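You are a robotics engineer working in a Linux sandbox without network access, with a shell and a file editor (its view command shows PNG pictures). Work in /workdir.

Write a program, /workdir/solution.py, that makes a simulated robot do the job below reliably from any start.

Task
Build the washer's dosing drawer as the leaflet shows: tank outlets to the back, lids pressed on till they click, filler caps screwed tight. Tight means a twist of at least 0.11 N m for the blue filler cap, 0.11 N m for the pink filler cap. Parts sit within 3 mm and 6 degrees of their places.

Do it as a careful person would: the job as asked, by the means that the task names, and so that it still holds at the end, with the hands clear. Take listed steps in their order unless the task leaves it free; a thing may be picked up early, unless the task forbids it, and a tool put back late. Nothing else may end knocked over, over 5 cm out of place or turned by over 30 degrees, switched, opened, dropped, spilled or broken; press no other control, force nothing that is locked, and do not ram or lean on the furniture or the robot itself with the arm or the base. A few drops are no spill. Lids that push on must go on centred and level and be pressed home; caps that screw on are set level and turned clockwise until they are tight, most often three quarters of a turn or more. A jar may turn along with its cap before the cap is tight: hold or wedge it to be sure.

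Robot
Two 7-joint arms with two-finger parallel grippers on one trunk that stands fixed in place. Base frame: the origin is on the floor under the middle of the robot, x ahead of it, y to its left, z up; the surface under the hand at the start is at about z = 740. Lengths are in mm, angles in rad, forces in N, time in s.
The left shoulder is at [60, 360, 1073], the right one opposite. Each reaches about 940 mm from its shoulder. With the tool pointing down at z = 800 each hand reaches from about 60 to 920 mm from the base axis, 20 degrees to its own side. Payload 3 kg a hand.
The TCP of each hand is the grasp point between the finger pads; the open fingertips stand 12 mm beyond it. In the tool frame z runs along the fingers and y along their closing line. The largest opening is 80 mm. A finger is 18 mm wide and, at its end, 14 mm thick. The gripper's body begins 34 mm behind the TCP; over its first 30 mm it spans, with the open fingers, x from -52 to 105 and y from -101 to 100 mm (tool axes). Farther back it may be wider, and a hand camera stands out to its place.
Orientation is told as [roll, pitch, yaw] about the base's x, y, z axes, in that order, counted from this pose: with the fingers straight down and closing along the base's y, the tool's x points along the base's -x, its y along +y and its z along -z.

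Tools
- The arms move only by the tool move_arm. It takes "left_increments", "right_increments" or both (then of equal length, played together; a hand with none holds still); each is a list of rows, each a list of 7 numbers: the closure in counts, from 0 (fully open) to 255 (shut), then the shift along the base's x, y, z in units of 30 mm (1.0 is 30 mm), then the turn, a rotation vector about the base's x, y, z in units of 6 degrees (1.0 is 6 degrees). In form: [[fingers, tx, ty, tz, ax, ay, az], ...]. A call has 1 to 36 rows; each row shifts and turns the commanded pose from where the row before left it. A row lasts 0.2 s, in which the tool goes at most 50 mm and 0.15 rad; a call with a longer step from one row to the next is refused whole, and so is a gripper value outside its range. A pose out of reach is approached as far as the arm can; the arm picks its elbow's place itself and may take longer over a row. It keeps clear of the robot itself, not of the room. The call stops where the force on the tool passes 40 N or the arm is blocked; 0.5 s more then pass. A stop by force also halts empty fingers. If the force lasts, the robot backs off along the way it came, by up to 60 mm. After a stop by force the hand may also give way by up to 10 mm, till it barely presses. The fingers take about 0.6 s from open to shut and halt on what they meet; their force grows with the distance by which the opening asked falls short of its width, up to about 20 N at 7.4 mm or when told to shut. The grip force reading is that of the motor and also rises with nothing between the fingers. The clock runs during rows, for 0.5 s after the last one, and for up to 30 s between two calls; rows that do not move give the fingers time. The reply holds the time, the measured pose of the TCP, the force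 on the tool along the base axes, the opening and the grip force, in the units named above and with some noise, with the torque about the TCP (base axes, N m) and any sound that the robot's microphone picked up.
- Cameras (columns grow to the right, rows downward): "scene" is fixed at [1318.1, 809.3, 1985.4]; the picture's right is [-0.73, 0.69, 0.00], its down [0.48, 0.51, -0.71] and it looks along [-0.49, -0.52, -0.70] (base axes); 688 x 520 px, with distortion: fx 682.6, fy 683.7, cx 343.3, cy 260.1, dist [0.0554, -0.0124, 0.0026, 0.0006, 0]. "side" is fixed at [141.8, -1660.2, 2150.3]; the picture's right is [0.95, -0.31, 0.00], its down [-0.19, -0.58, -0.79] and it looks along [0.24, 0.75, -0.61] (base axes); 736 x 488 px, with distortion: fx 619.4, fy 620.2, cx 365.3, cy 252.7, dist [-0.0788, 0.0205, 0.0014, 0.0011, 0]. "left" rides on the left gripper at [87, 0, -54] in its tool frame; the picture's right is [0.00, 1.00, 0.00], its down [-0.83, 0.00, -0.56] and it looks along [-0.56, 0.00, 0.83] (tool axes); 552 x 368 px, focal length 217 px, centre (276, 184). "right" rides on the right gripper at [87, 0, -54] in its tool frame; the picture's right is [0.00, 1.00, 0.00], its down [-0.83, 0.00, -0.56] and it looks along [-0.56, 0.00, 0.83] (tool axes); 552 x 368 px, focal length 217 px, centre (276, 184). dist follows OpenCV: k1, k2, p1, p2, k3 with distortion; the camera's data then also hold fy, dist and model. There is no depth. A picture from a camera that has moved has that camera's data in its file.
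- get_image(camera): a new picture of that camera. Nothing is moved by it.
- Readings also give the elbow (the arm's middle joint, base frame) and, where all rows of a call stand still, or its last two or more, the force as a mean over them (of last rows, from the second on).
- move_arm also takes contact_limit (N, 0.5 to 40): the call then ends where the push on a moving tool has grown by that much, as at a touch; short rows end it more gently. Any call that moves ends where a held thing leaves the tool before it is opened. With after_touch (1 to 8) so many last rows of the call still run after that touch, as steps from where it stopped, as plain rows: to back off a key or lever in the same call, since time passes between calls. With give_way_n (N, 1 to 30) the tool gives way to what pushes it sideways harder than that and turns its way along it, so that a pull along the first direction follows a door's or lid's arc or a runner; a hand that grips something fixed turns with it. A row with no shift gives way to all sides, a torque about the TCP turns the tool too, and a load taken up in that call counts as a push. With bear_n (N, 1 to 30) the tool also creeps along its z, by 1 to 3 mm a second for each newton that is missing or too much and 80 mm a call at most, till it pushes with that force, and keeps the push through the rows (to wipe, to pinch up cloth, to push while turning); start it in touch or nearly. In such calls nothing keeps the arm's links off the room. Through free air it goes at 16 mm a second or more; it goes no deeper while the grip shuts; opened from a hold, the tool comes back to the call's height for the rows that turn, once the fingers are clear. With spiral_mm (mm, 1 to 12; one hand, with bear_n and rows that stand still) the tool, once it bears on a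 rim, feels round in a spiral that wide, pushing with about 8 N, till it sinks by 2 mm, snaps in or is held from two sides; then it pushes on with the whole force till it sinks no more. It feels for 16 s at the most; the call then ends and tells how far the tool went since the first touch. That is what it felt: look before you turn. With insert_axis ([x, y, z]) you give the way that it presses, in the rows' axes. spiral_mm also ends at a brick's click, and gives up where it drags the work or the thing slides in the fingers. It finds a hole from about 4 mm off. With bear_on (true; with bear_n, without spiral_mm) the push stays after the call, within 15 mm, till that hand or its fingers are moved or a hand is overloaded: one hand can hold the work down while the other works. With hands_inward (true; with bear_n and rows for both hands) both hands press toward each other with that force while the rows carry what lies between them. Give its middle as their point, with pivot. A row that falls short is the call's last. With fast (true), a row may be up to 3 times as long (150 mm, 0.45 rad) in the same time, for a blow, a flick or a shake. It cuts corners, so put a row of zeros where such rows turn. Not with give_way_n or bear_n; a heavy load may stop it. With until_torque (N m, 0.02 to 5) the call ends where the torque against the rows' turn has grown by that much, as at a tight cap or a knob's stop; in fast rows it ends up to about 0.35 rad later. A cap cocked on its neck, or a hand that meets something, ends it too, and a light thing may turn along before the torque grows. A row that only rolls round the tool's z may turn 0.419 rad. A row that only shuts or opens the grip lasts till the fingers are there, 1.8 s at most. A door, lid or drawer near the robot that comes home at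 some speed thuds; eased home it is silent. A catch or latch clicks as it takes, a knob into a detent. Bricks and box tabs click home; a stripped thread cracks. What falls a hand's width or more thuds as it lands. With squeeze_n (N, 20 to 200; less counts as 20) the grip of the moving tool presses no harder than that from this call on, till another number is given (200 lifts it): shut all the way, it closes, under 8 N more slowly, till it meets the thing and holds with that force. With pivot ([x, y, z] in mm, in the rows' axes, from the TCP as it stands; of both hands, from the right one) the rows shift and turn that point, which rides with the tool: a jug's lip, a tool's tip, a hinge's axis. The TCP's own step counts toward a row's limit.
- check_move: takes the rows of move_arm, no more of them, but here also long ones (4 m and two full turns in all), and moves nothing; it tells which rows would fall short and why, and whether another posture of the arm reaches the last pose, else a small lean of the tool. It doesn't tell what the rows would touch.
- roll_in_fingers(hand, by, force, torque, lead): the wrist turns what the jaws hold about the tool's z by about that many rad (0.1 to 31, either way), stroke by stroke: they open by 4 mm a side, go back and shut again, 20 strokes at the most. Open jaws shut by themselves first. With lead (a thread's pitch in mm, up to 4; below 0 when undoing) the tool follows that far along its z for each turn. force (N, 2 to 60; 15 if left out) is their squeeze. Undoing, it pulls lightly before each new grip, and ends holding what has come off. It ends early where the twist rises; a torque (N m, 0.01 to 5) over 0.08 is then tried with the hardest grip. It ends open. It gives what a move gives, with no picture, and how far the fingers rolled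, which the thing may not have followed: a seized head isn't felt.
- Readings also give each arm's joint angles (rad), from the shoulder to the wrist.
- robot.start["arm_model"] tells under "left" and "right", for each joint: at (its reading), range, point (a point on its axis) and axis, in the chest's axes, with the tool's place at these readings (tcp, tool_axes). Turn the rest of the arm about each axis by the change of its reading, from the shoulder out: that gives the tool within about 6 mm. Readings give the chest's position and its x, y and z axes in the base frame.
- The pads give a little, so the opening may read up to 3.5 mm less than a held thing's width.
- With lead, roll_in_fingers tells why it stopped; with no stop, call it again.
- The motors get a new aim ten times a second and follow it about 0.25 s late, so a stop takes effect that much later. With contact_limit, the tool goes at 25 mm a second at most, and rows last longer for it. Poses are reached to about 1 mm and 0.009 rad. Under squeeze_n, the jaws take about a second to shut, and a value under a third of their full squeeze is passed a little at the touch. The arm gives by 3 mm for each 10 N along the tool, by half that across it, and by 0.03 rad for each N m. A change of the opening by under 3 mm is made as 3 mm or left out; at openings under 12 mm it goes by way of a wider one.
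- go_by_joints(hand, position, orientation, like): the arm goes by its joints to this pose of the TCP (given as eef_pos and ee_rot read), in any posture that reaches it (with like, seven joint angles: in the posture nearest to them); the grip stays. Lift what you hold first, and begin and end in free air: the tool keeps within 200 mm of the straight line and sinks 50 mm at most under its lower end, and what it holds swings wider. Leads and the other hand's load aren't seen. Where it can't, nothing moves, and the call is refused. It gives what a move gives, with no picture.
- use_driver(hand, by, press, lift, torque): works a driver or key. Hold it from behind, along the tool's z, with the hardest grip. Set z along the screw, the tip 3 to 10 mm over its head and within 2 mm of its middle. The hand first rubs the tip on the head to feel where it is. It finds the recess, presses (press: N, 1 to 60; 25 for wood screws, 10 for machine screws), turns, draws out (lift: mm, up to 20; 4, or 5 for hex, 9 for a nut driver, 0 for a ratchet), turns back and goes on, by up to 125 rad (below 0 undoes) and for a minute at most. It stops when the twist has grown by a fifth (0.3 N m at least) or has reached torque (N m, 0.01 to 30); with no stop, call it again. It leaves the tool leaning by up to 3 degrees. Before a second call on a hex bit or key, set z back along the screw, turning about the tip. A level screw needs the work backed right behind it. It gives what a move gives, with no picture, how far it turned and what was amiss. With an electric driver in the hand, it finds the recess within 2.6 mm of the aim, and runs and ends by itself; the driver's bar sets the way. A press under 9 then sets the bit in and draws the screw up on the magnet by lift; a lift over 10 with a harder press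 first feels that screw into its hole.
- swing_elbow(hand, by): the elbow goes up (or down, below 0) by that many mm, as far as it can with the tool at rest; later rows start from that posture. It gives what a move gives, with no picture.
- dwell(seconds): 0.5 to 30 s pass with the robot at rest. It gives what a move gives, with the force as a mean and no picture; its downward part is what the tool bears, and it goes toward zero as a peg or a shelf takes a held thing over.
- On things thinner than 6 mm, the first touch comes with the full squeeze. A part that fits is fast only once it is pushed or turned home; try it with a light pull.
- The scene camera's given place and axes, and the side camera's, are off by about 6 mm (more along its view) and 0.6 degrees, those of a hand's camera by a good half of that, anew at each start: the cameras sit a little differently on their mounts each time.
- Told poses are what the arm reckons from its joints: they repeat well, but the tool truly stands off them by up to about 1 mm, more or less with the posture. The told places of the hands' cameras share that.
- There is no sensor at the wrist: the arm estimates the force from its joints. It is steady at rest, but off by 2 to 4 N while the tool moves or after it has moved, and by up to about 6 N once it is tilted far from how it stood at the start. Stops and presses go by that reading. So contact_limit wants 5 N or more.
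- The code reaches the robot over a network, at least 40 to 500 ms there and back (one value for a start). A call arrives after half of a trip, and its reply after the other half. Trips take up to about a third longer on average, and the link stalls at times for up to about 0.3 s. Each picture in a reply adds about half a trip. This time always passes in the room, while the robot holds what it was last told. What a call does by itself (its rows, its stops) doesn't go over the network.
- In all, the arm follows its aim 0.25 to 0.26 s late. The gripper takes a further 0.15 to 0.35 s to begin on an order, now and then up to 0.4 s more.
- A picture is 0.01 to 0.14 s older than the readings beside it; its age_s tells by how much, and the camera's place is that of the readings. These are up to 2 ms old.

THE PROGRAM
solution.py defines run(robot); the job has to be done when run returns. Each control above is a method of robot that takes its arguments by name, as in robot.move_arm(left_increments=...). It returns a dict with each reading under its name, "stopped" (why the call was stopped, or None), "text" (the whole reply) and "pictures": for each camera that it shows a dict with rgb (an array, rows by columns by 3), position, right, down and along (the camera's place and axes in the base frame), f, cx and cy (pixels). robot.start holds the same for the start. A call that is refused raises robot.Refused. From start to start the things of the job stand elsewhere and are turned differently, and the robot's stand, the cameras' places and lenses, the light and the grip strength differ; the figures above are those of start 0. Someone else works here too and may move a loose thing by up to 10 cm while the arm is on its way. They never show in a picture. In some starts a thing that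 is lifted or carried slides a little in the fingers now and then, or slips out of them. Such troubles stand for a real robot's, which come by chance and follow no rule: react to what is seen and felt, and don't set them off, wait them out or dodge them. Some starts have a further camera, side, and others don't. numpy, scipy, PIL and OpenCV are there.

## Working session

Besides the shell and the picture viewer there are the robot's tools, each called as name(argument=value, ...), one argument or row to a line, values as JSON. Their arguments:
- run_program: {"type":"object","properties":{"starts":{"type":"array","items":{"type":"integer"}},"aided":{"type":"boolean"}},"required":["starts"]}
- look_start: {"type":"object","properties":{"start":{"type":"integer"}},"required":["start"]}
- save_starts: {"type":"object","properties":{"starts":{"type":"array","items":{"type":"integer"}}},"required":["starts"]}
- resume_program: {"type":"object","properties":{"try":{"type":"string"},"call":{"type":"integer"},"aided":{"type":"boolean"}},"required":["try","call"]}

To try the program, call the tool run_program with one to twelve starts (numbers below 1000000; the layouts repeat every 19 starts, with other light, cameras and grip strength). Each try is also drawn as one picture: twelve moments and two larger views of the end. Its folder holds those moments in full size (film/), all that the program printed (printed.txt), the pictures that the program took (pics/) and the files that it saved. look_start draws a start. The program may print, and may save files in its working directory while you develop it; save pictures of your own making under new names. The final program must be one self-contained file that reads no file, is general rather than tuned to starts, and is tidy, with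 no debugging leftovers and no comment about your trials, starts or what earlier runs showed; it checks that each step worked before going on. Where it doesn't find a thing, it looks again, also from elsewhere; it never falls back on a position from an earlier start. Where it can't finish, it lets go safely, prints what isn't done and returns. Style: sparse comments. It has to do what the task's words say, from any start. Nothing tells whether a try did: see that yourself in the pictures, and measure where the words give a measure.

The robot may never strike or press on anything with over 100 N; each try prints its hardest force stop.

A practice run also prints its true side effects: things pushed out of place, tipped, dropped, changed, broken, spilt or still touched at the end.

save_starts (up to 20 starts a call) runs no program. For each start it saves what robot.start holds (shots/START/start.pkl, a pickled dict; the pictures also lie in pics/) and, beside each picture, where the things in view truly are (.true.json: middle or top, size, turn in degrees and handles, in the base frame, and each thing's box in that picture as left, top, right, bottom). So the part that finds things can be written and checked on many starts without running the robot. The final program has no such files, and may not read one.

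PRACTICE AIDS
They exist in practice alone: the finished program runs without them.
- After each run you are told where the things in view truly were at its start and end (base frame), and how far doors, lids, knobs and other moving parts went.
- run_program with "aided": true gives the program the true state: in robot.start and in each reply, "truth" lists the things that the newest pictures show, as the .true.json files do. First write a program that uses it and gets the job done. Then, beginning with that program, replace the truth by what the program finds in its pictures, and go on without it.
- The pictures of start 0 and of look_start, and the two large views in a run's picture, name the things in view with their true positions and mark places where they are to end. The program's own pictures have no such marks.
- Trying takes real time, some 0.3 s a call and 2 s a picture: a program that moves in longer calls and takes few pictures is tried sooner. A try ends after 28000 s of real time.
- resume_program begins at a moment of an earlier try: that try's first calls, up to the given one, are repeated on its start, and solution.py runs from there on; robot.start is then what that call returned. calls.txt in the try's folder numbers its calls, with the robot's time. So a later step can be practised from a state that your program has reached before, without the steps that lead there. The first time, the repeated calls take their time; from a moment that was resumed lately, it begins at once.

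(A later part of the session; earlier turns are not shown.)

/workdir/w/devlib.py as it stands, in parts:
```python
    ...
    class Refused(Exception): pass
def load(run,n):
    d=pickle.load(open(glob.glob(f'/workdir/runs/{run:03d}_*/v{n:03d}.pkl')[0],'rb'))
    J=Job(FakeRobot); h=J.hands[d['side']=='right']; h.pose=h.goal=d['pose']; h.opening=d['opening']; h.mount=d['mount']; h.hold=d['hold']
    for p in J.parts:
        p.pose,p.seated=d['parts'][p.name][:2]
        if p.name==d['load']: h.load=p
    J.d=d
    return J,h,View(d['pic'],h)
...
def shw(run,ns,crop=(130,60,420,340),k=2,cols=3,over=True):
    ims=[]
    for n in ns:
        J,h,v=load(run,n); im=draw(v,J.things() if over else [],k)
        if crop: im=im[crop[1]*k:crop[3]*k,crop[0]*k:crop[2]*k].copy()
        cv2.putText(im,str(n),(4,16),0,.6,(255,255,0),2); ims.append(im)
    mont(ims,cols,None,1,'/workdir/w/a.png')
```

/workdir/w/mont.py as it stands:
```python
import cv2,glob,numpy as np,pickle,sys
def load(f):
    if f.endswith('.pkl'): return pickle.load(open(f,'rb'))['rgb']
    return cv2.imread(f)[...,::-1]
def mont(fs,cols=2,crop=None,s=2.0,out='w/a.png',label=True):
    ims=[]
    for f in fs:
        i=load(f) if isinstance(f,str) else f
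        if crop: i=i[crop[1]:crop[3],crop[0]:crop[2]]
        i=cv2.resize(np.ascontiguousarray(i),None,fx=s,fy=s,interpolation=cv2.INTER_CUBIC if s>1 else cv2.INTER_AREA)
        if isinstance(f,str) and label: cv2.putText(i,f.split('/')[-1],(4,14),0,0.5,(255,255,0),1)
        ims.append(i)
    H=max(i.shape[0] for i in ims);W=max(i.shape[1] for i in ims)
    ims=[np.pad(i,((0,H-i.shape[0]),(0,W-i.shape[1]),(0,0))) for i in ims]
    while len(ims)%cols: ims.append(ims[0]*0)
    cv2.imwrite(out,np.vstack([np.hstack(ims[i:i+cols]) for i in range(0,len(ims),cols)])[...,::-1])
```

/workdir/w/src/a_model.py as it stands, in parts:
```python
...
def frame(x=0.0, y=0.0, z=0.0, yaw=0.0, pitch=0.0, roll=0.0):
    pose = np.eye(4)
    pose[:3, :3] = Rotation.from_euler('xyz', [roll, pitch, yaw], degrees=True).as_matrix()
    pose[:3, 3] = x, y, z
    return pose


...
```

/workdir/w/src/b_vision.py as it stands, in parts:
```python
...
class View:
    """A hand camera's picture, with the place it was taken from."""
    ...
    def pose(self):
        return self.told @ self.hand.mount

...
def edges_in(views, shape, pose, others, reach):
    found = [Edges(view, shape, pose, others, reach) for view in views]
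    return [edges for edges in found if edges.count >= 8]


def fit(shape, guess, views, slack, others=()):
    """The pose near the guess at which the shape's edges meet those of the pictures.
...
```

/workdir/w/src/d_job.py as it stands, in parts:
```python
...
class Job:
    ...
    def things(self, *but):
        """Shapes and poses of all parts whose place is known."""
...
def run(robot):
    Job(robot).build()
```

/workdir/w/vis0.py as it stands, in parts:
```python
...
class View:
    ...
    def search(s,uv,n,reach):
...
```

```bash
cd /workdir/runs; grep -n "grip pink tank's filter" -A40 021_start3/log.txt | cut -d- -f2- | cut -c1-150 | head -32; echo; grep "grip gel flap" -A30 021_start4/log.txt | cut -c1-150; echo;  grep "grip drawer front" -A26 021_start5/log.txt | cut -c1-150
```

```text
144: 144   grip pink tank's filter tube r (0.0 0.0 50.0 y15.0) (16, 30)
 147    pic 37 r (630.6 -357.8 844.5 y15.0)
 147   find pink tank's filter tube True (630.8 -357.0 744.0 y0.0) 0.78/0.36 [37]
 150    play r 7 [8] (630.2 -357.0 793.4 y15.0) e [-0.6 -0.  -0.6] 
 151    shut 14.8 (630.3 -357.0 793.6 y15.0 t0.2,0.2)
 152    pic 38 r (630.3 -357.0 793.6 y15.0 t0.2,0.2)
 152    inhand (1.3 -0.4 -49.6 y-15.0) bias [-1.  -0.5  0.7 -1.1  0.2 -0. ] 0.77
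 152   pick ok ["pink tank's filter tube"] t=290
 154    pic 39 r (695.8 -36.4 827.2 y45.8)
 154   find tub True (658.6 23.2 740.0 y-89.6) 0.57/0.12 [39]
 154    inhand (1.3 -0.4 -49.6 y-15.0) slide [ 2.8  0.2 -0.6  0.3 -1.9  0. ] 0.54
 154   sight pink tank's filter tube seat (694.8 -37.5 748.0 y-89.4) dtub [ 0.7 -1.5 -0.6] [0.54]
 156    pic 40 r (692.1 -38.6 829.2 y45.2 t-0.3,2.3)
 156   find tub True (658.9 23.3 740.0 y-89.5) 0.60/0.32 [40]
 156    inhand (4.0 -0.2 -50.1 y-15.0 t0.8,-1.9) slide [ 1.8  0.1 -1.   0.4 -0.9  0. ] 0.66
 156   sight pink tank's filter tube seat (695.2 -37.3 748.0 y-89.4) dtub [-0.1  0.3  0.1] [0.66]
 159    play r 10 [8] (692.7 -39.1 817.0 y45.8 t-0.5,2.7) STOP the force on the tool changed by 
 162    pic 41 r (692.6 -39.1 829.8 y45.3 t-0.8,3.3)
 162   find tub True (658.8 23.1 740.0 y-89.6) 0.60/0.16 [41]
 162    inhand (5.8 -0.1 -51.1 y-15.0 t1.4,-2.7) slide [-0.9  1.  -0.3  1.1  1.8  0.1] 0.59
 162   sight pink tank's filter tube seat (695.1 -37.5 748.0 y-89.4) dtub [ 0.2 -0.1 -0. ] [0.59]
 164    pic 42 r (692.3 -39.2 829.8 y45.2 t-1.7,1.1)
 164   find tub True (658.8 23.1 740.0 y-89.5) 0.60/0.31 [42]
 164    inhand (4.9 0.8 -51.4 y-14.9 t2.0,-0.7) slide [ 0.4  0.5 -0.4  0.6  0.2  0. ] 0.59
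 164   sight pink tank's filter tube seat (695.1 -37.5 748.0 y-89.4) dtub [-0.  -0.   0.1] [0.59]
 167    play r 10 [8] (692.4 -39.5 817.0 y45.7 t-1.7,1.2) STOP the force on the tool changed by 
 170    pic 43 r (692.0 -39.4 829.1 y45.2 t-1.7,1.2)
 170   find tub True (658.4 22.9 740.0 y-89.7) 0.60/0.27 [43]
 170    inhand (4.9 0.8 -51.4 y-14.9 t2.0,-0.7) slide [ 1.7 -0.1 -0.7 -0.  -0.4  0. ] 0.47
 170   sight pink tank's filter tube seat (694.5 -37.9 748.0 y-89.6) dtub [ 0.2 -0.4 -0.2] [0.47]
 172    pic 44 r (689.5 -41.0 830.7 y45.2 t-2.0,1.6)
 172   find tub True (658.3 23.1 740.0 y-89.7) 0.59/0.15 [44]

  45   grip gel flap r (0.0 0.0 47.0 y-90.0) (59, 73)
  49    pic 17 r (803.8 -144.0 842.1 y3.5 t-0.3,-0.0)
  49   find gel flap True (802.0 -144.3 744.0 y94.1) 0.68/0.33 [17]
  52    play r 7 [8] (801.6 -144.4 789.8 y4.0 t0.3,0.0) e [-0.4 -0.1 -1.2] 
  53    shut 58.2 (801.6 -144.3 790.0 y4.0 t0.2,0.3)
  54    pic 18 r (801.6 -144.3 790.0 y4.0 t0.2,0.3)
  54    inhand (3.8 0.6 -45.9 y90.1 t-0.3,0.0) bias [-0.5 -0.1  0.3 -0.   0.1  0. ] 0.68
  54   pick ok ['gel flap'] t=104
  56    pic 19 r (638.6 82.4 831.0 y-0.2 t0.3,0.4)
  56   find tub True (660.2 84.1 740.0 y-89.9) 0.62/0.34 [19]
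  56    inhand (3.8 0.6 -45.9 y90.1 t-0.3,0.0) slide [-0.1  0.  -0.2 -0.1 -0.3  0.1] 0.80
  56   sight gel flap seat (641.2 84.0 743.9 y-89.9) dtub [-0.4 -1.5  0.2] [0.8]
  59    play r 13 [8] (638.5 83.8 818.9 y0.4 t0.0,0.4) STOP the force on the tool changed by 
  62    pic 20 r (637.6 83.0 832.3 y-0.1 t0.0,0.4)
  62   find tub True (659.5 83.9 740.0 y-89.7) 0.62/0.35 [20]
  62    inhand (3.8 0.6 -45.9 y90.1 t-0.3,0.0) slide [-0.1  0.  -0.3 -0.  -0.3  0. ] 0.81
  62   sight gel flap seat (640.5 83.8 744.0 y-89.7) dtub [ 0.2 -0.7  0.2] [0.81]
  65    play r 13 [8] (637.1 83.5 819.4 y0.5 t0.1,0.2) STOP the force on the tool changed by 
  68    pic 21 r (636.7 82.9 831.0 y-0.0 t0.1,0.3)
  68   find tub True (659.5 84.1 740.0 y-89.7) 0.64/0.36 [21]
  68    inhand (3.8 0.6 -45.9 y90.1 t-0.3,0.0) slide [-0.3 -0.  -0.2 -0.  -0.6  0.1] 0.82
  68   sight gel flap seat (640.5 84.0 744.0 y-89.7) dtub [-0.2  0.  -0. ] [0.82]
  71    play r 13 [8] (637.3 84.6 819.0 y0.5 t-0.4,0.3) STOP the force on the tool changed by 
  74    pic 22 r (637.5 83.1 831.2 y-0.0 t0.1,0.3)
  74   find tub True (656.2 83.8 740.0 y-89.7) 0.66/0.35 [22]
  74    inhand (3.8 0.6 -45.9 y90.1 t-0.3,0.0) slide [-0.5  0.   0.1 -0.1 -0.2  0.1] 0.82
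  74   sight gel flap seat (637.2 83.7 744.0 y-89.7) dtub [ 0.3 -3.3 -0. ] [0.82]
  76    pic 23 r (633.3 82.7 831.2 y-0.0 t0.1,0.3)
  76   find tub True (656.2 83.9 740.0 y-89.7) 0.64/0.35 [23]
  76    inhand (3.8 0.6 -45.9 y90.1 t-0.3,0.0) slide [-0.5 -0.   0.1 -0.1 -0.5  0.1] 0.81
  76   sight gel flap seat (637.3 83.8 744.0 y-89.7) dtub [-0.2  0.   0. ] [0.81]

 270   grip drawer front l (-16.5 0.0 65.0 y0.0 t0.0,-7.0) (14, 28)
 274    pic 56 l (851.6 280.3 859.7 y-73.1 t-0.2,-7.2)
 274   find drawer front True (855.4 261.1 744.0 y-72.5) 0.58/0.49 [56]
 277    play l 7 [8] (850.2 276.2 808.2 y-72.5 t-0.0,-7.1) e [-0.3 -0.6 -0.8] 
 278    shut 13.9 (850.1 276.9 808.3 y-72.5 t-0.0,-7.1)
 279    pic 57 l (850.1 276.9 808.3 y-72.5 t-0.0,-7.1)
 279    inhand (8.2 -0.8 -65.8 y0.1 t0.0,7.1) bias [-2.   0.2 -2.1 -0.1  1.9  0.3] 0.65
 279   pick ok ['drawer front'] t=581
 281    pic 58 l (592.3 -52.0 838.1 y-90.3 t0.1,-7.4)
 281   find tub True (678.4 -70.6 740.0 y-91.2) 0.54/0.20 [58]
 281    inhand (8.2 -0.8 -65.8 y0.1 t0.0,7.1) slide [ 2.  -0.3  2.4  0.5 -2.4 -0.5] 0.69
 281   sight drawer front seat (589.6 -68.6 740.0 y-91.3) dtub [ 2.  -2.  -1.2] [0.69]
 282    play l 2  (592.6 -53.1 839.0 y-90.7 t-0.4,-5.4) e [0.9 0.2 2.7] 
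 283    play l 1  (590.6 -53.1 833.2 y-91.1 t-0.9,-3.8) e [-1.1  0.2 -3.1] 
 285    pic 59 l (591.8 -53.0 836.2 y-90.7 t-0.4,-4.8)
 285   find tub True (678.7 -71.0 740.0 y-91.3) 0.55/0.22 [59]
 285    inhand (10.1 -1.2 -63.4 y-0.4 t0.5,4.7) slide [ 1.5 -0.   0.7 -0.2 -2.   0. ] 0.70
 285   sight drawer front seat (590.3 -68.9 740.0 y-91.4) dtub [ 0.4  0.4 -0. ] [0.7]
 287    pic 60 l (592.2 -54.4 835.5 y-91.1 t-0.3,-3.0)
 287   find tub True (678.8 -71.1 740.0 y-91.2) 0.56/0.21 [60]
 287    inhand (11.6 -1.2 -62.6 y-0.3 t0.3,2.7) slide [ 0.9  0.1  0.1 -0.   0.2 -0. ] 0.69
 287   sight drawer front seat (590.2 -69.2 740.0 y-91.2) dtub [0.1 0.1 0. ] [0.69]
 290    play l 11 [8] (591.8 -53.5 806.6 y-90.6 t-0.1,-2.9) STOP the force on the tool changed by 
 293    pic 61 l (592.5 -55.1 836.6 y-91.1 t-0.5,-2.8)
 293   find tub True (679.1 -69.1 740.0 y-90.9) 0.57/0.25 [61]
 293    inhand (11.6 -1.2 -62.6 y-0.3 t0.3,2.7) slide [ 1.1  0.   0.6 -0.2 -0.9  0. ] 0.71
 293   sight drawer front seat (590.9 -67.5 740.0 y-91.0) dtub [-2.1  0.3  0.3] [0.71]
```

```bash
cd /workdir/runs; grep -h "roll\|!!" 021_start*/log.txt | cut -c1-150; grep -A1 -h "slide" 021_start*/log.txt | grep slide | python3 -c "
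import sys,re,numpy as np
for l in sys.stdin:
    v=np.array(re.search(r'\[(.*)\]',l).group(1).split(),float)
    if np.linalg.norm(v[:3])>1.5 or np.linalg.norm(v[3:])>1.5: print(l.rstrip())
" | head -50
```

```text
 230    roll 9.39 (654.8 87.6 831.9 y-167.7 t-0.2,0.4) the twist at the wrist rose to the torque asked for 
 262    roll 9.233 (652.8 -35.0 829.6 y-31.1) the twist at the wrist rose to the torque asked for 
 188 !! place Trouble the pink tank's filter tube does not go in
  86 !! place Trouble the gel flap does not go in
 235    roll 9.233 (679.7 -8.8 828.8 y-177.2 t-0.2,0.2) the twist at the wrist rose to the torque asked for 
 265    roll 9.407 (678.8 -131.2 830.6 y-25.1 t0.4,0.1) the twist at the wrist rose to the torque asked for 
 319 !! place Trouble the drawer front does not go in
 223    roll 9.407 (612.4 -9.7 831.1 y170.7 t0.1,0.3) the twist at the wrist rose to the torque asked for 
 253    roll 9.39 (611.2 -133.0 830.0 y-24.7 t-0.4,-0.2) the twist at the wrist rose to the torque asked for 
 233    roll 9.477 (603.6 -19.2 832.8 y165.1 t-0.3,0.0) the twist at the wrist rose to the torque asked for 
 263    roll 9.46 (595.8 -141.1 830.8 y-42.4) the twist at the wrist rose to the torque asked for 
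  88    inhand (-3.0 0.2 -51.1 y-90.2) slide [ 0.  -0.1 -1.8 -0.   0.1 -0.1] 0.69
 137    inhand (0.7 -0.0 -19.4 y-15.0) slide [-1.1  0.1 -1.3  0.1  0.1 -0. ] 0.73
 139    inhand (-0.4 0.1 -20.6 y-15.0) slide [ 1.1 -0.4  1.2  0.2  0.2  0. ] 0.76
 154    inhand (1.3 -0.4 -49.6 y-15.0) slide [ 2.8  0.2 -0.6  0.3 -1.9  0. ] 0.54
 156    inhand (4.0 -0.2 -50.1 y-15.0 t0.8,-1.9) slide [ 1.8  0.1 -1.   0.4 -0.9  0. ] 0.66
 162    inhand (5.8 -0.1 -51.1 y-15.0 t1.4,-2.7) slide [-0.9  1.  -0.3  1.1  1.8  0.1] 0.59
 170    inhand (4.9 0.8 -51.4 y-14.9 t2.0,-0.7) slide [ 1.7 -0.1 -0.7 -0.  -0.4  0. ] 0.47
 172    inhand (6.6 0.8 -52.1 y-14.9 t2.1,-1.1) slide [-0.6  1.  -0.3  1.1  1.6  0.1] 0.49
  53    inhand (-4.3 0.4 -47.8 y90.0 t6.8,-0.0) slide [ 1.2  0.1 -0.2 -0.  -2.2 -0.1] 0.84
 128    inhand (0.9 -0.6 -49.9 y15.0 t-0.1,-0.4) slide [-3.7 -0.1  0.5 -0.2  2.8  0. ] 0.48
 281    inhand (8.2 -0.8 -65.8 y0.1 t0.0,7.1) slide [ 2.  -0.3  2.4  0.5 -2.4 -0.5] 0.69
 285    inhand (10.1 -1.2 -63.4 y-0.4 t0.5,4.7) slide [ 1.5 -0.   0.7 -0.2 -2.   0. ] 0.70
 301    inhand (11.6 -1.2 -62.6 y-0.3 t0.3,2.7) slide [ 1.9  0.   1.2 -0.1 -1.8 -0.1] 0.71
 307    inhand (13.4 -1.2 -61.3 y-0.4 t0.3,0.9) slide [ 1.7 -0.1 -0.4 -0.1 -0.8  0. ] 0.73
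 107    inhand (0.5 -0.7 -18.3 y15.0) slide [-1.4  0.3  0.7 -0.3  0.6 -0. ] 0.78
 142    inhand (0.7 0.4 -18.2 y-15.0) slide [-1.1  0.2  0.6  0.3  1.7 -0. ] 0.63
```

```bash
cd /workdir/w; cat > /tmp/s.py <<'E'
exec(open('/workdir/w/devlib.py').read())
import glob
def load(run,n):
    d=pickle.load(open(f'/workdir/runs/{run}/v{n:03d}.pkl','rb'))
    J=Job(FakeRobot); h=J.hands[d['side']=='right']; h.pose=h.goal=d['pose']; h.opening=d['opening']; h.mount=d['mount']; h.hold=d['hold']
    for p in J.parts:
        p.pose,p.seated=d['parts'][p.name][:2]
        if p.name==d['load']: h.load=p
    J.d=d
    return J,h,View(d['pic'],h)
E
python3 - <<'E'
s=open('/workdir/w/devlib.py').read()
s=s.replace("open(glob.glob(f'/workdir/runs/{run:03d}_*/v{n:03d}.pkl')[0],'rb')","open(rundir(run)+f'/v{n:03d}.pkl','rb')")
s=s.replace("def load(run,n):","def rundir(run): return glob.glob(f'/workdir/runs/{run:03d}_*' if isinstance(run,int) else f'/workdir/runs/{run[0]:03d}_start{run[1]}')[0]\ndef load(run,n):")
s=s.replace("""    for n in ns:
        J,h,v=load(run,n)""","""    for n in ns:
        if isinstance(n,tuple): run,n=n
        J,h,v=load(run,n)""")
open('/workdir/w/devlib.py','w').write(s)
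E
python3 -c "
exec(open('/workdir/w/devlib.py').read())
shw((21,3),[38,39,40,((21,4),18),19,21],crop=(196,130,356,340),k=3,cols=3)"
```

```text
(no output)
```

View /workdir/w/a.png

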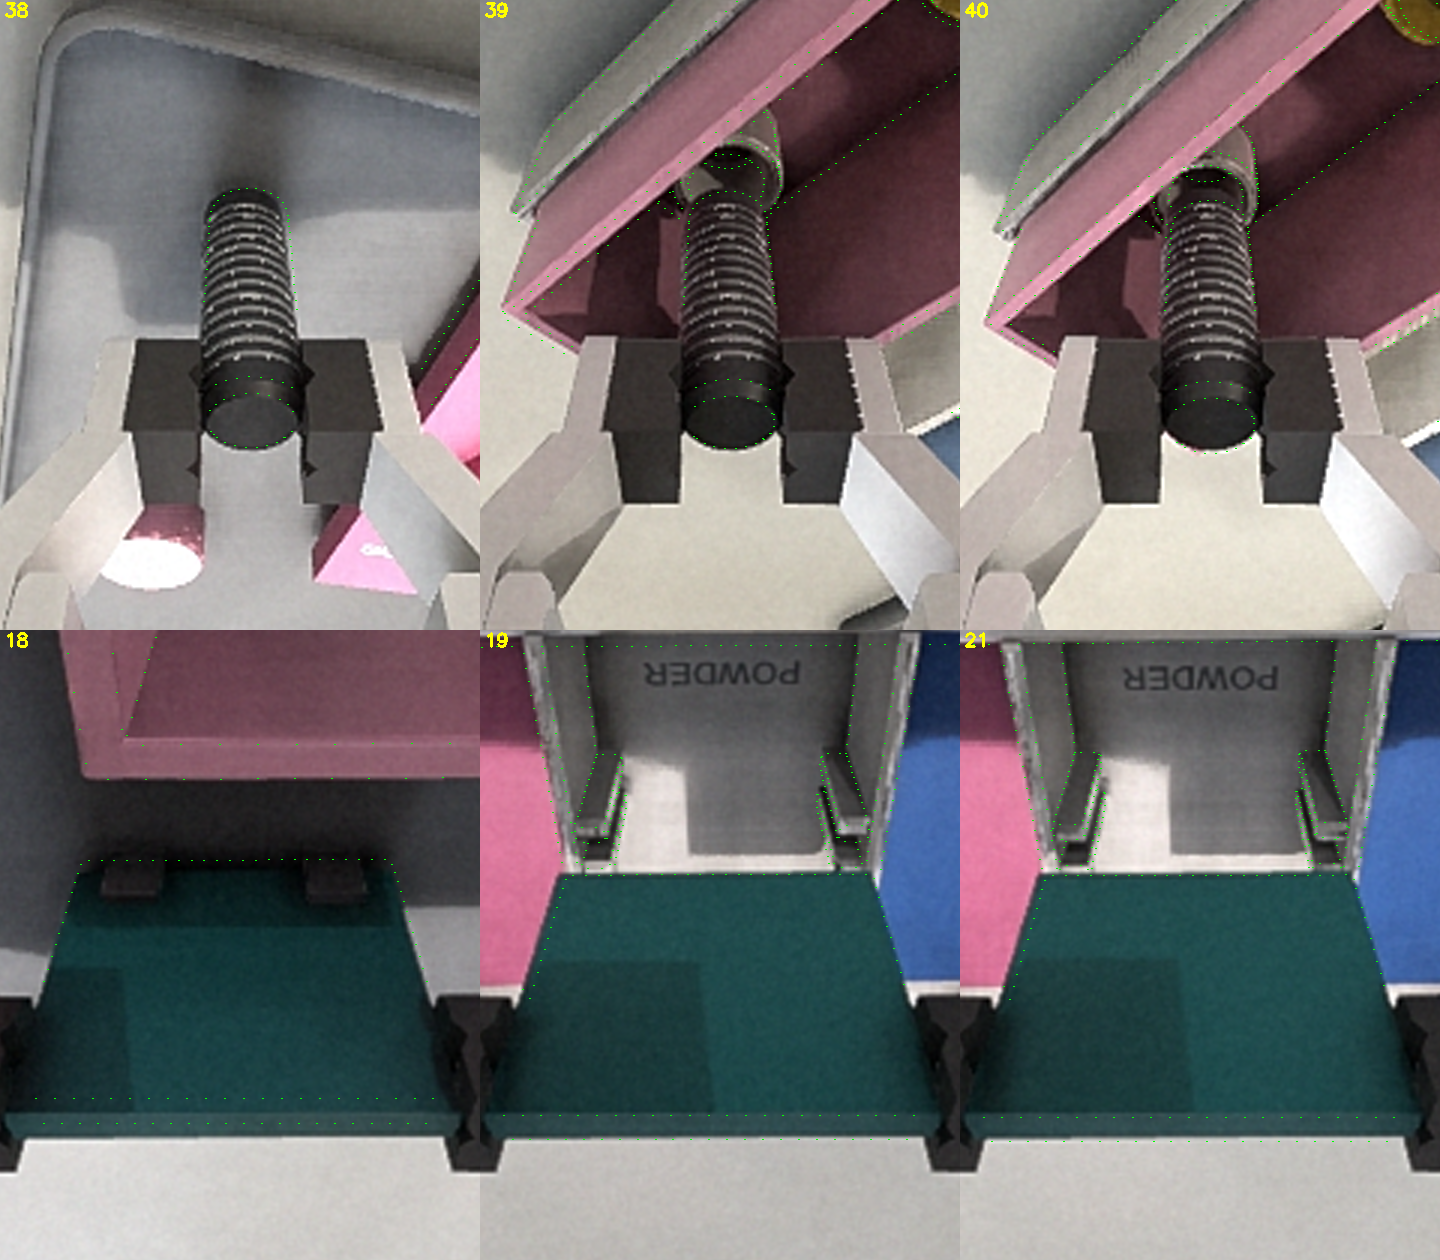

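```bash
cd /workdir/w; python3 -c "
exec(open('/workdir/w/devlib.py').read())
shw((21,5),[57,58,60,66],crop=(196,0,356,340),k=2,cols=4)"; tail -32 ../runs/021_start5/log.txt | grep "play\|inhand" | cut -c1-140
```

```text
 290    play l 11 [8] (591.8 -53.5 806.6 y-90.6 t-0.1,-2.9) STOP the force on the tool changed by 
 293    inhand (11.6 -1.2 -62.6 y-0.3 t0.3,2.7) slide [ 1.1  0.   0.6 -0.2 -0.9  0. ] 0.71
 295    inhand (11.6 -1.2 -62.6 y-0.3 t0.3,2.7) slide [ 0.5  0.   0.6 -0.1 -0.6 -0.1] 0.73
 298    play l 11 [8] (593.4 -54.2 805.5 y-90.5 t0.0,-3.3) STOP the force on the tool changed by 
 301    inhand (11.6 -1.2 -62.6 y-0.3 t0.3,2.7) slide [ 1.9  0.   1.2 -0.1 -1.8 -0.1] 0.71
 304    play l 11 [8] (593.4 -52.7 806.2 y-90.1 t-0.1,-1.1) STOP the force on the tool changed by 
 307    inhand (13.4 -1.2 -61.3 y-0.4 t0.3,0.9) slide [ 1.7 -0.1 -0.4 -0.1 -0.8  0. ] 0.73
 309    inhand (15.1 -1.3 -61.7 y-0.4) slide [ 0.1 -0.   0.1  0.   0.2  0. ] 0.72
 312    play l 11 [8] (594.6 -51.2 805.5 y-90.1 t-0.1,-0.4) STOP the force on the tool changed by 
 315    inhand (15.1 -1.3 -61.7 y-0.4) slide [ 1.   0.1 -0.5  0.1 -0.4 -0. ] 0.78
 318    play l 11 [8] (595.5 -51.0 805.0 y-90.0 t-0.1,-0.6) STOP the force on the tool changed by 
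```

View /workdir/w/a.png

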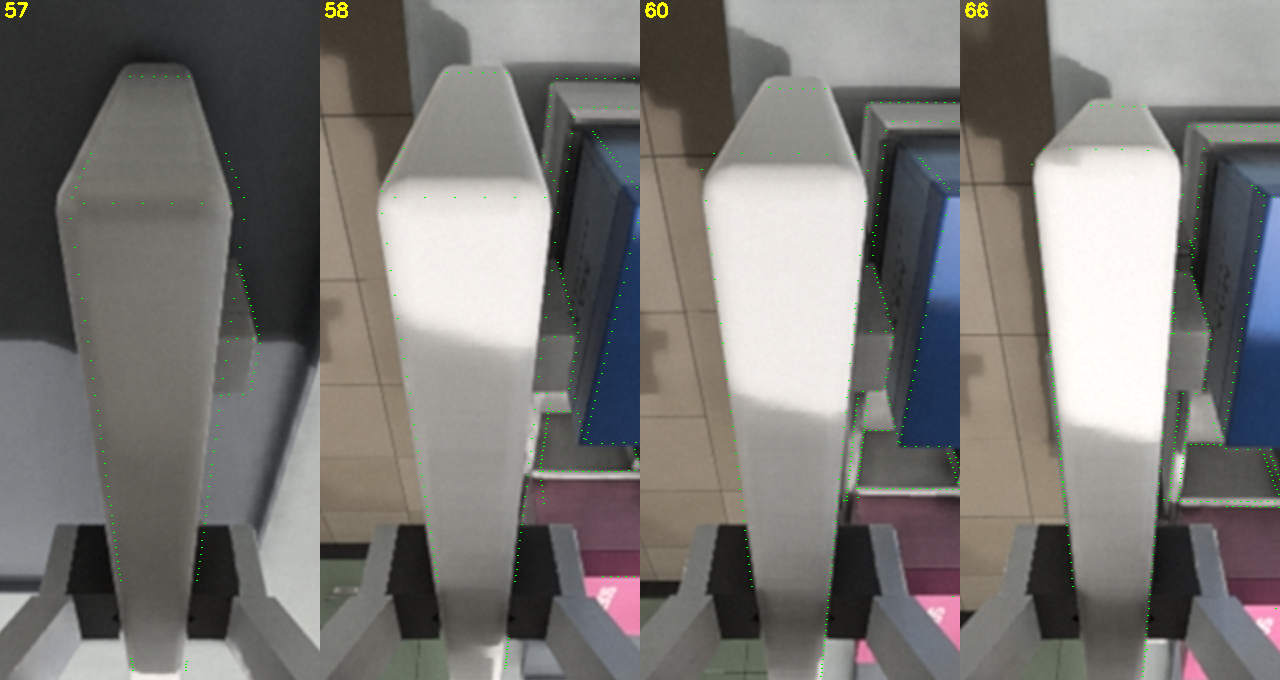

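```bash
cd /workdir/w; cat > /tmp/sl.py <<'E'
exec(open('/workdir/w/devlib.py').read())
import re
def support(shape,pose,views,others):
    sets=edges_in(views,shape,pose,others,3); t=sum(e.count for e in sets)
    return sum(e.support(np.zeros((1,6)),0.6)[0] for e in sets)/max(t,1)
def infit(h,v,hold,others):
    axes=np.abs(hold[:3,:3]); return fit(h.load.shape,h.pose@inv(hold),[v],np.r_[axes@(2.5,.3,2.5),axes@(.4,3,.6)],others)
rng=np.random.default_rng(1); R={}
for run in [20]+[(21,k) for k in range(2,8)]:
    ref=None
    for n in range(1,len(glob.glob(rundir(run)+'/v*.pkl'))+1):
        J,h,v=load(run,n)
        if not h.load or h.load is J.tub: ref=None; continue
        p=h.load; others=J.things(p)
        if ref is None or ref[0]!=p.name:
            ref=(p.name,inv(h.pose)@infit(h,v,h.hold,others)); cnt=0; continue
        cnt+=1
        if cnt>2: continue
        null=h.pose@ref[1]; new=infit(h,v,inv(ref[1]),others)
        s0,s1=support(p.shape,null,[v],others),support(p.shape,new,[v],others)
        low=lambda T:(inv(h.pose)@T)[:3,3]
        row=[s0,s1,*(low(new)-low(null))[[0,2]]]
        for sl in ((3,0,0),(0,-3,0),(0,0,5),(3,-3,-5)):
            S=frame(sl[0]*rng.choice((-1,1)),0,sl[1],pitch=sl[2]*rng.choice((-1,1)))
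            fake=inv(S)@ref[1]; new=infit(h,v,inv(fake),others)
            row+=[support(p.shape,new,[v],others)-support(p.shape,h.pose@fake,[v],others),abs(low(new)-low(null))[0]]
        R.setdefault(p.name.split()[-1],[]).append(row)
for k,r in R.items():
    r=np.array(r); g=r[:,1]-r[:,0]
    print(k,len(r),'s0 min/med',np.percentile(r[:,0],[0,50]),'gain med/90/max',np.percentile(g,[50,90,100]),'|dx| 50/90/max',np.percentile(abs(r[:,2]),[50,90,100]),'|dz|',np.percentile(abs(r[:,3]),[50,90,100]))
    print('     fake gain 10/50',[np.percentile(r[:,4+2*i],[10,50]).round(2).tolist() for i in range(4)],'xerr 50/90',[np.percentile(r[:,5+2*i],[50,90]).round(1).tolist() for i in range(4)])
E
export OMP_NUM_THREADS=1 OPENBLAS_NUM_THREADS=1; time python3 /tmp/sl.py
```

```text
flap 11 s0 min/med [0.22 0.52] gain med/90/max [0.35 0.57 0.58] |dx| 50/90/max [0.52 2.64 3.87] |dz| [0.18 0.6  1.18]
     fake gain 10/50 [[0.64, 0.72], [0.39, 0.57], [0.4, 0.58], [0.53, 0.62]] xerr 50/90 [[0.6, 2.3], [0.4, 2.2], [0.6, 1.2], [0.9, 1.6]]
tank 19 s0 min/med [0.33 0.51] gain med/90/max [0.15 0.25 0.27] |dx| 50/90/max [0.17 0.36 0.46] |dz| [0.16 0.66 1.77]
     fake gain 10/50 [[0.18, 0.29], [0.32, 0.35], [0.3, 0.37], [0.18, 0.38]] xerr 50/90 [[0.2, 0.3], [0.2, 0.3], [0.2, 0.5], [0.2, 0.9]]
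float 18 s0 min/med [0.16 0.37] gain med/90/max [0.33 0.57 0.58] |dx| 50/90/max [0.62 1.47 2.49] |dz| [0.24 1.3  1.8 ]
     fake gain 10/50 [[0.46, 0.58], [0.49, 0.55], [0.29, 0.41], [0.39, 0.47]] xerr 50/90 [[0.5, 1.6], [0.8, 1.6], [0.6, 1.7], [0.9, 1.4]]
tube 21 s0 min/med [0.29 0.38] gain med/90/max [0.23 0.31 0.38] |dx| 50/90/max [0.41 1.93 2.38] |dz| [0.27 1.08 1.76]
     fake gain 10/50 [[0.17, 0.3], [0.23, 0.3], [0.1, 0.24], [0.14, 0.22]] xerr 50/90 [[2.7, 3.4], [0.6, 3.8], [4.0, 5.9], [5.4, 8.0]]
lid 14 s0 min/med [0.13 0.39] gain med/90/max [0.24 0.3  0.57] |dx| 50/90/max [0.3  0.58 0.95] |dz| [0.25 0.69 3.05]
     fake gain 10/50 [[0.3, 0.38], [0.43, 0.49], [0.39, 0.43], [0.34, 0.43]] xerr 50/90 [[0.3, 0.6], [0.3, 0.6], [0.3, 0.6], [0.4, 0.9]]
cap 15 s0 min/med [0.13 0.5 ] gain med/90/max [0.22 0.4  0.47] |dx| 50/90/max [0.24 0.47 1.01] |dz| [0.19 0.39 0.61]
     fake gain 10/50 [[0.45, 0.49], [0.5, 0.56], [0.31, 0.4], [0.35, 0.52]] xerr 50/90 [[0.4, 0.8], [0.4, 0.7], [0.5, 0.9], [0.6, 1.4]]
front 8 s0 min/med [0.21 0.46] gain med/90/max [0.24 0.45 0.5 ] |dx| 50/90/max [0.5  2.39 4.09] |dz| [0.7  2.44 3.22]
     fake gain 10/50 [[0.17, 0.32], [0.22, 0.29], [0.28, 0.38], [0.13, 0.33]] xerr 50/90 [[0.6, 1.2], [0.9, 3.3], [2.2, 3.4], [4.1, 7.0]]
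real	1m16.540s
user	1m15.850s
sys	0m0.212s
```

```bash
cd /workdir/w; python3 - <<'E'
s=open('/tmp/sl.py').read()
s=s.replace("def infit(h,v,hold,others):","def infit(h,v,hold,others,k=1):").replace("(2.5,.3,2.5),axes@(.4,3,.6)","(2.5*k,.5,2.5*k),axes@(.5,3*k,.7)")
s=s.replace("s0,s1=support(p.shape,null,[v],others)","s0,s1=support(p.shape,infit(h,v,inv(ref[1]),others,.1),[v],others)")
s=s.replace("-support(p.shape,h.pose@fake,[v],others)","-support(p.shape,infit(h,v,inv(fake),others,.1),[v],others)")
open('/tmp/sl.py','w').write(s)
E
export OMP_NUM_THREADS=1 OPENBLAS_NUM_THREADS=1; time python3 /tmp/sl.py
```

```text
flap 11 s0 min/med [0.63 0.78] gain med/90/max [0.11 0.14 0.14] |dx| 50/90/max [0.52 1.34 1.79] |dz| [0.17 0.67 0.91]
     fake gain 10/50 [[0.21, 0.55], [0.32, 0.38], [0.4, 0.49], [0.41, 0.48]] xerr 50/90 [[0.6, 1.3], [0.4, 1.3], [0.4, 1.1], [0.7, 1.5]]
tank 19 s0 min/med [0.57 0.65] gain med/90/max [-0.    0.01  0.03] |dx| 50/90/max [0.17 0.36 0.45] |dz| [0.22 0.66 1.69]
     fake gain 10/50 [[0.11, 0.18], [0.2, 0.23], [0.26, 0.31], [0.19, 0.33]] xerr 50/90 [[0.2, 0.3], [0.2, 0.4], [0.2, 0.5], [0.2, 0.5]]
float 18 s0 min/med [0.47 0.7 ] gain med/90/max [0.04 0.22 0.32] |dx| 50/90/max [0.62 1.46 2.58] |dz| [0.27 1.31 1.85]
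     fake gain 10/50 [[0.11, 0.25], [0.47, 0.52], [0.17, 0.25], [0.33, 0.44]] xerr 50/90 [[0.5, 1.5], [0.8, 1.6], [0.6, 1.7], [0.8, 1.4]]
tube 21 s0 min/med [0.44 0.55] gain med/90/max [0.04 0.11 0.16] |dx| 50/90/max [0.45 1.85 2.56] |dz| [0.34 0.89 1.17]
     fake gain 10/50 [[0.11, 0.17], [0.15, 0.24], [0.05, 0.09], [0.08, 0.2]] xerr 50/90 [[2.4, 3.5], [0.5, 2.3], [4.2, 5.9], [5.7, 7.7]]
lid 14 s0 min/med [0.27 0.6 ] gain med/90/max [0.01 0.04 0.42] |dx| 50/90/max [0.3  0.59 0.95] |dz| [0.26 0.69 3.05]
     fake gain 10/50 [[0.17, 0.23], [0.26, 0.31], [0.21, 0.26], [0.26, 0.4]] xerr 50/90 [[0.3, 0.6], [0.3, 0.6], [0.3, 0.6], [0.4, 2.4]]
cap 15 s0 min/med [0.53 0.67] gain med/90/max [0.02 0.05 0.07] |dx| 50/90/max [0.19 0.5  0.99] |dz| [0.18 0.43 0.6 ]
     fake gain 10/50 [[0.3, 0.47], [0.45, 0.54], [0.25, 0.38], [0.27, 0.37]] xerr 50/90 [[0.3, 0.7], [0.4, 0.7], [0.4, 0.9], [0.7, 1.3]]
front 8 s0 min/med [0.54 0.67] gain med/90/max [0.04 0.12 0.16] |dx| 50/90/max [0.48 1.28 1.94] |dz| [0.56 0.85 1.29]
     fake gain 10/50 [[0.07, 0.13], [0.13, 0.19], [0.13, 0.2], [0.07, 0.12]] xerr 50/90 [[0.7, 2.3], [0.8, 1.3], [1.3, 4.4], [5.6, 8.1]]
real	1m30.451s
user	1m29.018s
sys	0m0.151s
```

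```bash
cd /workdir/runs; grep "roll\|twist\|rest\|open" 020_start1/log.txt | cut -c1-170; grep -h "heard" 021*/log.txt | sed 's/.*heard/heard/' | sort | uniq -c; grep -A12 "place ok \['blue lid\|place ok \['pink lid" -B2 021_start7/log.txt | grep play | cut -c1-160
```

```text
 230    roll (659.5 86.3 832.8 y-159.8 t0.2,0.3) 47.9 ['fingers rolled: 9.285', 'strokes: 5', 'stopped: the twist at the wrist rose to the torque asked for'] [1.1 2.7 9.6
 232     rest 0.05
 233     rest 0.02
 234     rest 0.04
 235     twist (659.4 85.9 833.1 y-160.5 t0.4,0.3) 0.31 
 236     twist (659.6 85.6 833.0 y-160.8 t0.3,0.3) 0.59 
 237     twist (659.1 85.4 833.1 y-162.3 t0.2,0.5) 0.49 
 238     twist (659.6 85.1 833.2 y-162.9 t0.2,0.5) 0.62 
 239     twist (659.8 85.4 833.0 y-164.0 t0.1,0.3) 0.68 
 240     twist (659.4 85.6 833.2 y-164.8 t0.2,0.4) 0.65 
 241     twist (659.8 85.3 833.1 y-165.7 t0.1,0.4) 0.67 
 242     twist (658.8 86.0 833.0 y-167.1 t0.1,0.4) 0.63 
 244     open (659.2 86.1 833.1 y-167.6 t0.1,0.4) 0.23
 275    roll (643.5 -33.7 830.3 y-17.0 t0.2,0.5) 47.9 ['fingers rolled: 9.285', 'strokes: 5', 'stopped: the twist at the wrist rose to the torque asked for'] [1.3 0.8 7.2
 277     rest -0.06
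 278     rest -0.07
 279     rest -0.06
 280     twist (643.4 -33.4 830.4 y-18.0 t0.2,0.5) 0.02 
 281     twist (643.3 -33.4 830.4 y-18.6 t0.2,0.5) 0.17 
 282     twist (643.3 -33.3 830.4 y-19.6 t0.1,0.6) 0.06 
 283     twist (643.3 -33.3 830.4 y-20.7 t0.1,0.6) 0.09 
 284     twist (643.4 -33.2 830.4 y-21.4 t0.1,0.6) 0.21 
 285     twist (643.4 -33.2 830.4 y-22.3 t-0.0,0.6) 0.32 
 286     twist (643.0 -33.3 830.3 y-23.2 t-0.0,0.6) 0.2 
 287     twist (643.2 -33.3 830.4 y-23.8 t-0.0,0.7) 0.5 
 289     open (643.9 -32.9 830.7 y-24.8 t-0.0,0.7) -0.12
      8 heard: snap
 180    play l 5 [8] (603.9 -18.6 817.1 y-3.3) STOP the force on the tool changed by 
 181    play l 1  (603.8 -18.6 817.0 y-3.3) e [-0.1  0.  -0.1] heard: snap
 185    play l 13 [22] (603.4 -20.2 826.8 y-3.4) STOP the force on the tool changed by 
 193    play r 7 [8] (649.0 -320.4 760.7 y5.6) e [-0.5 -0.5 -0.8] 
 200    play r 4 [8] (596.1 -139.6 817.0 y-4.0) STOP the force on the tool changed by 
 205    play r 13 [22] (596.6 -139.1 825.5 y-3.9) STOP the force on the tool changed by heard: snap
 213    play l 7 [8] (698.7 344.6 759.8 y-15.3) e [-0.3 -0.2 -0.2] 
```

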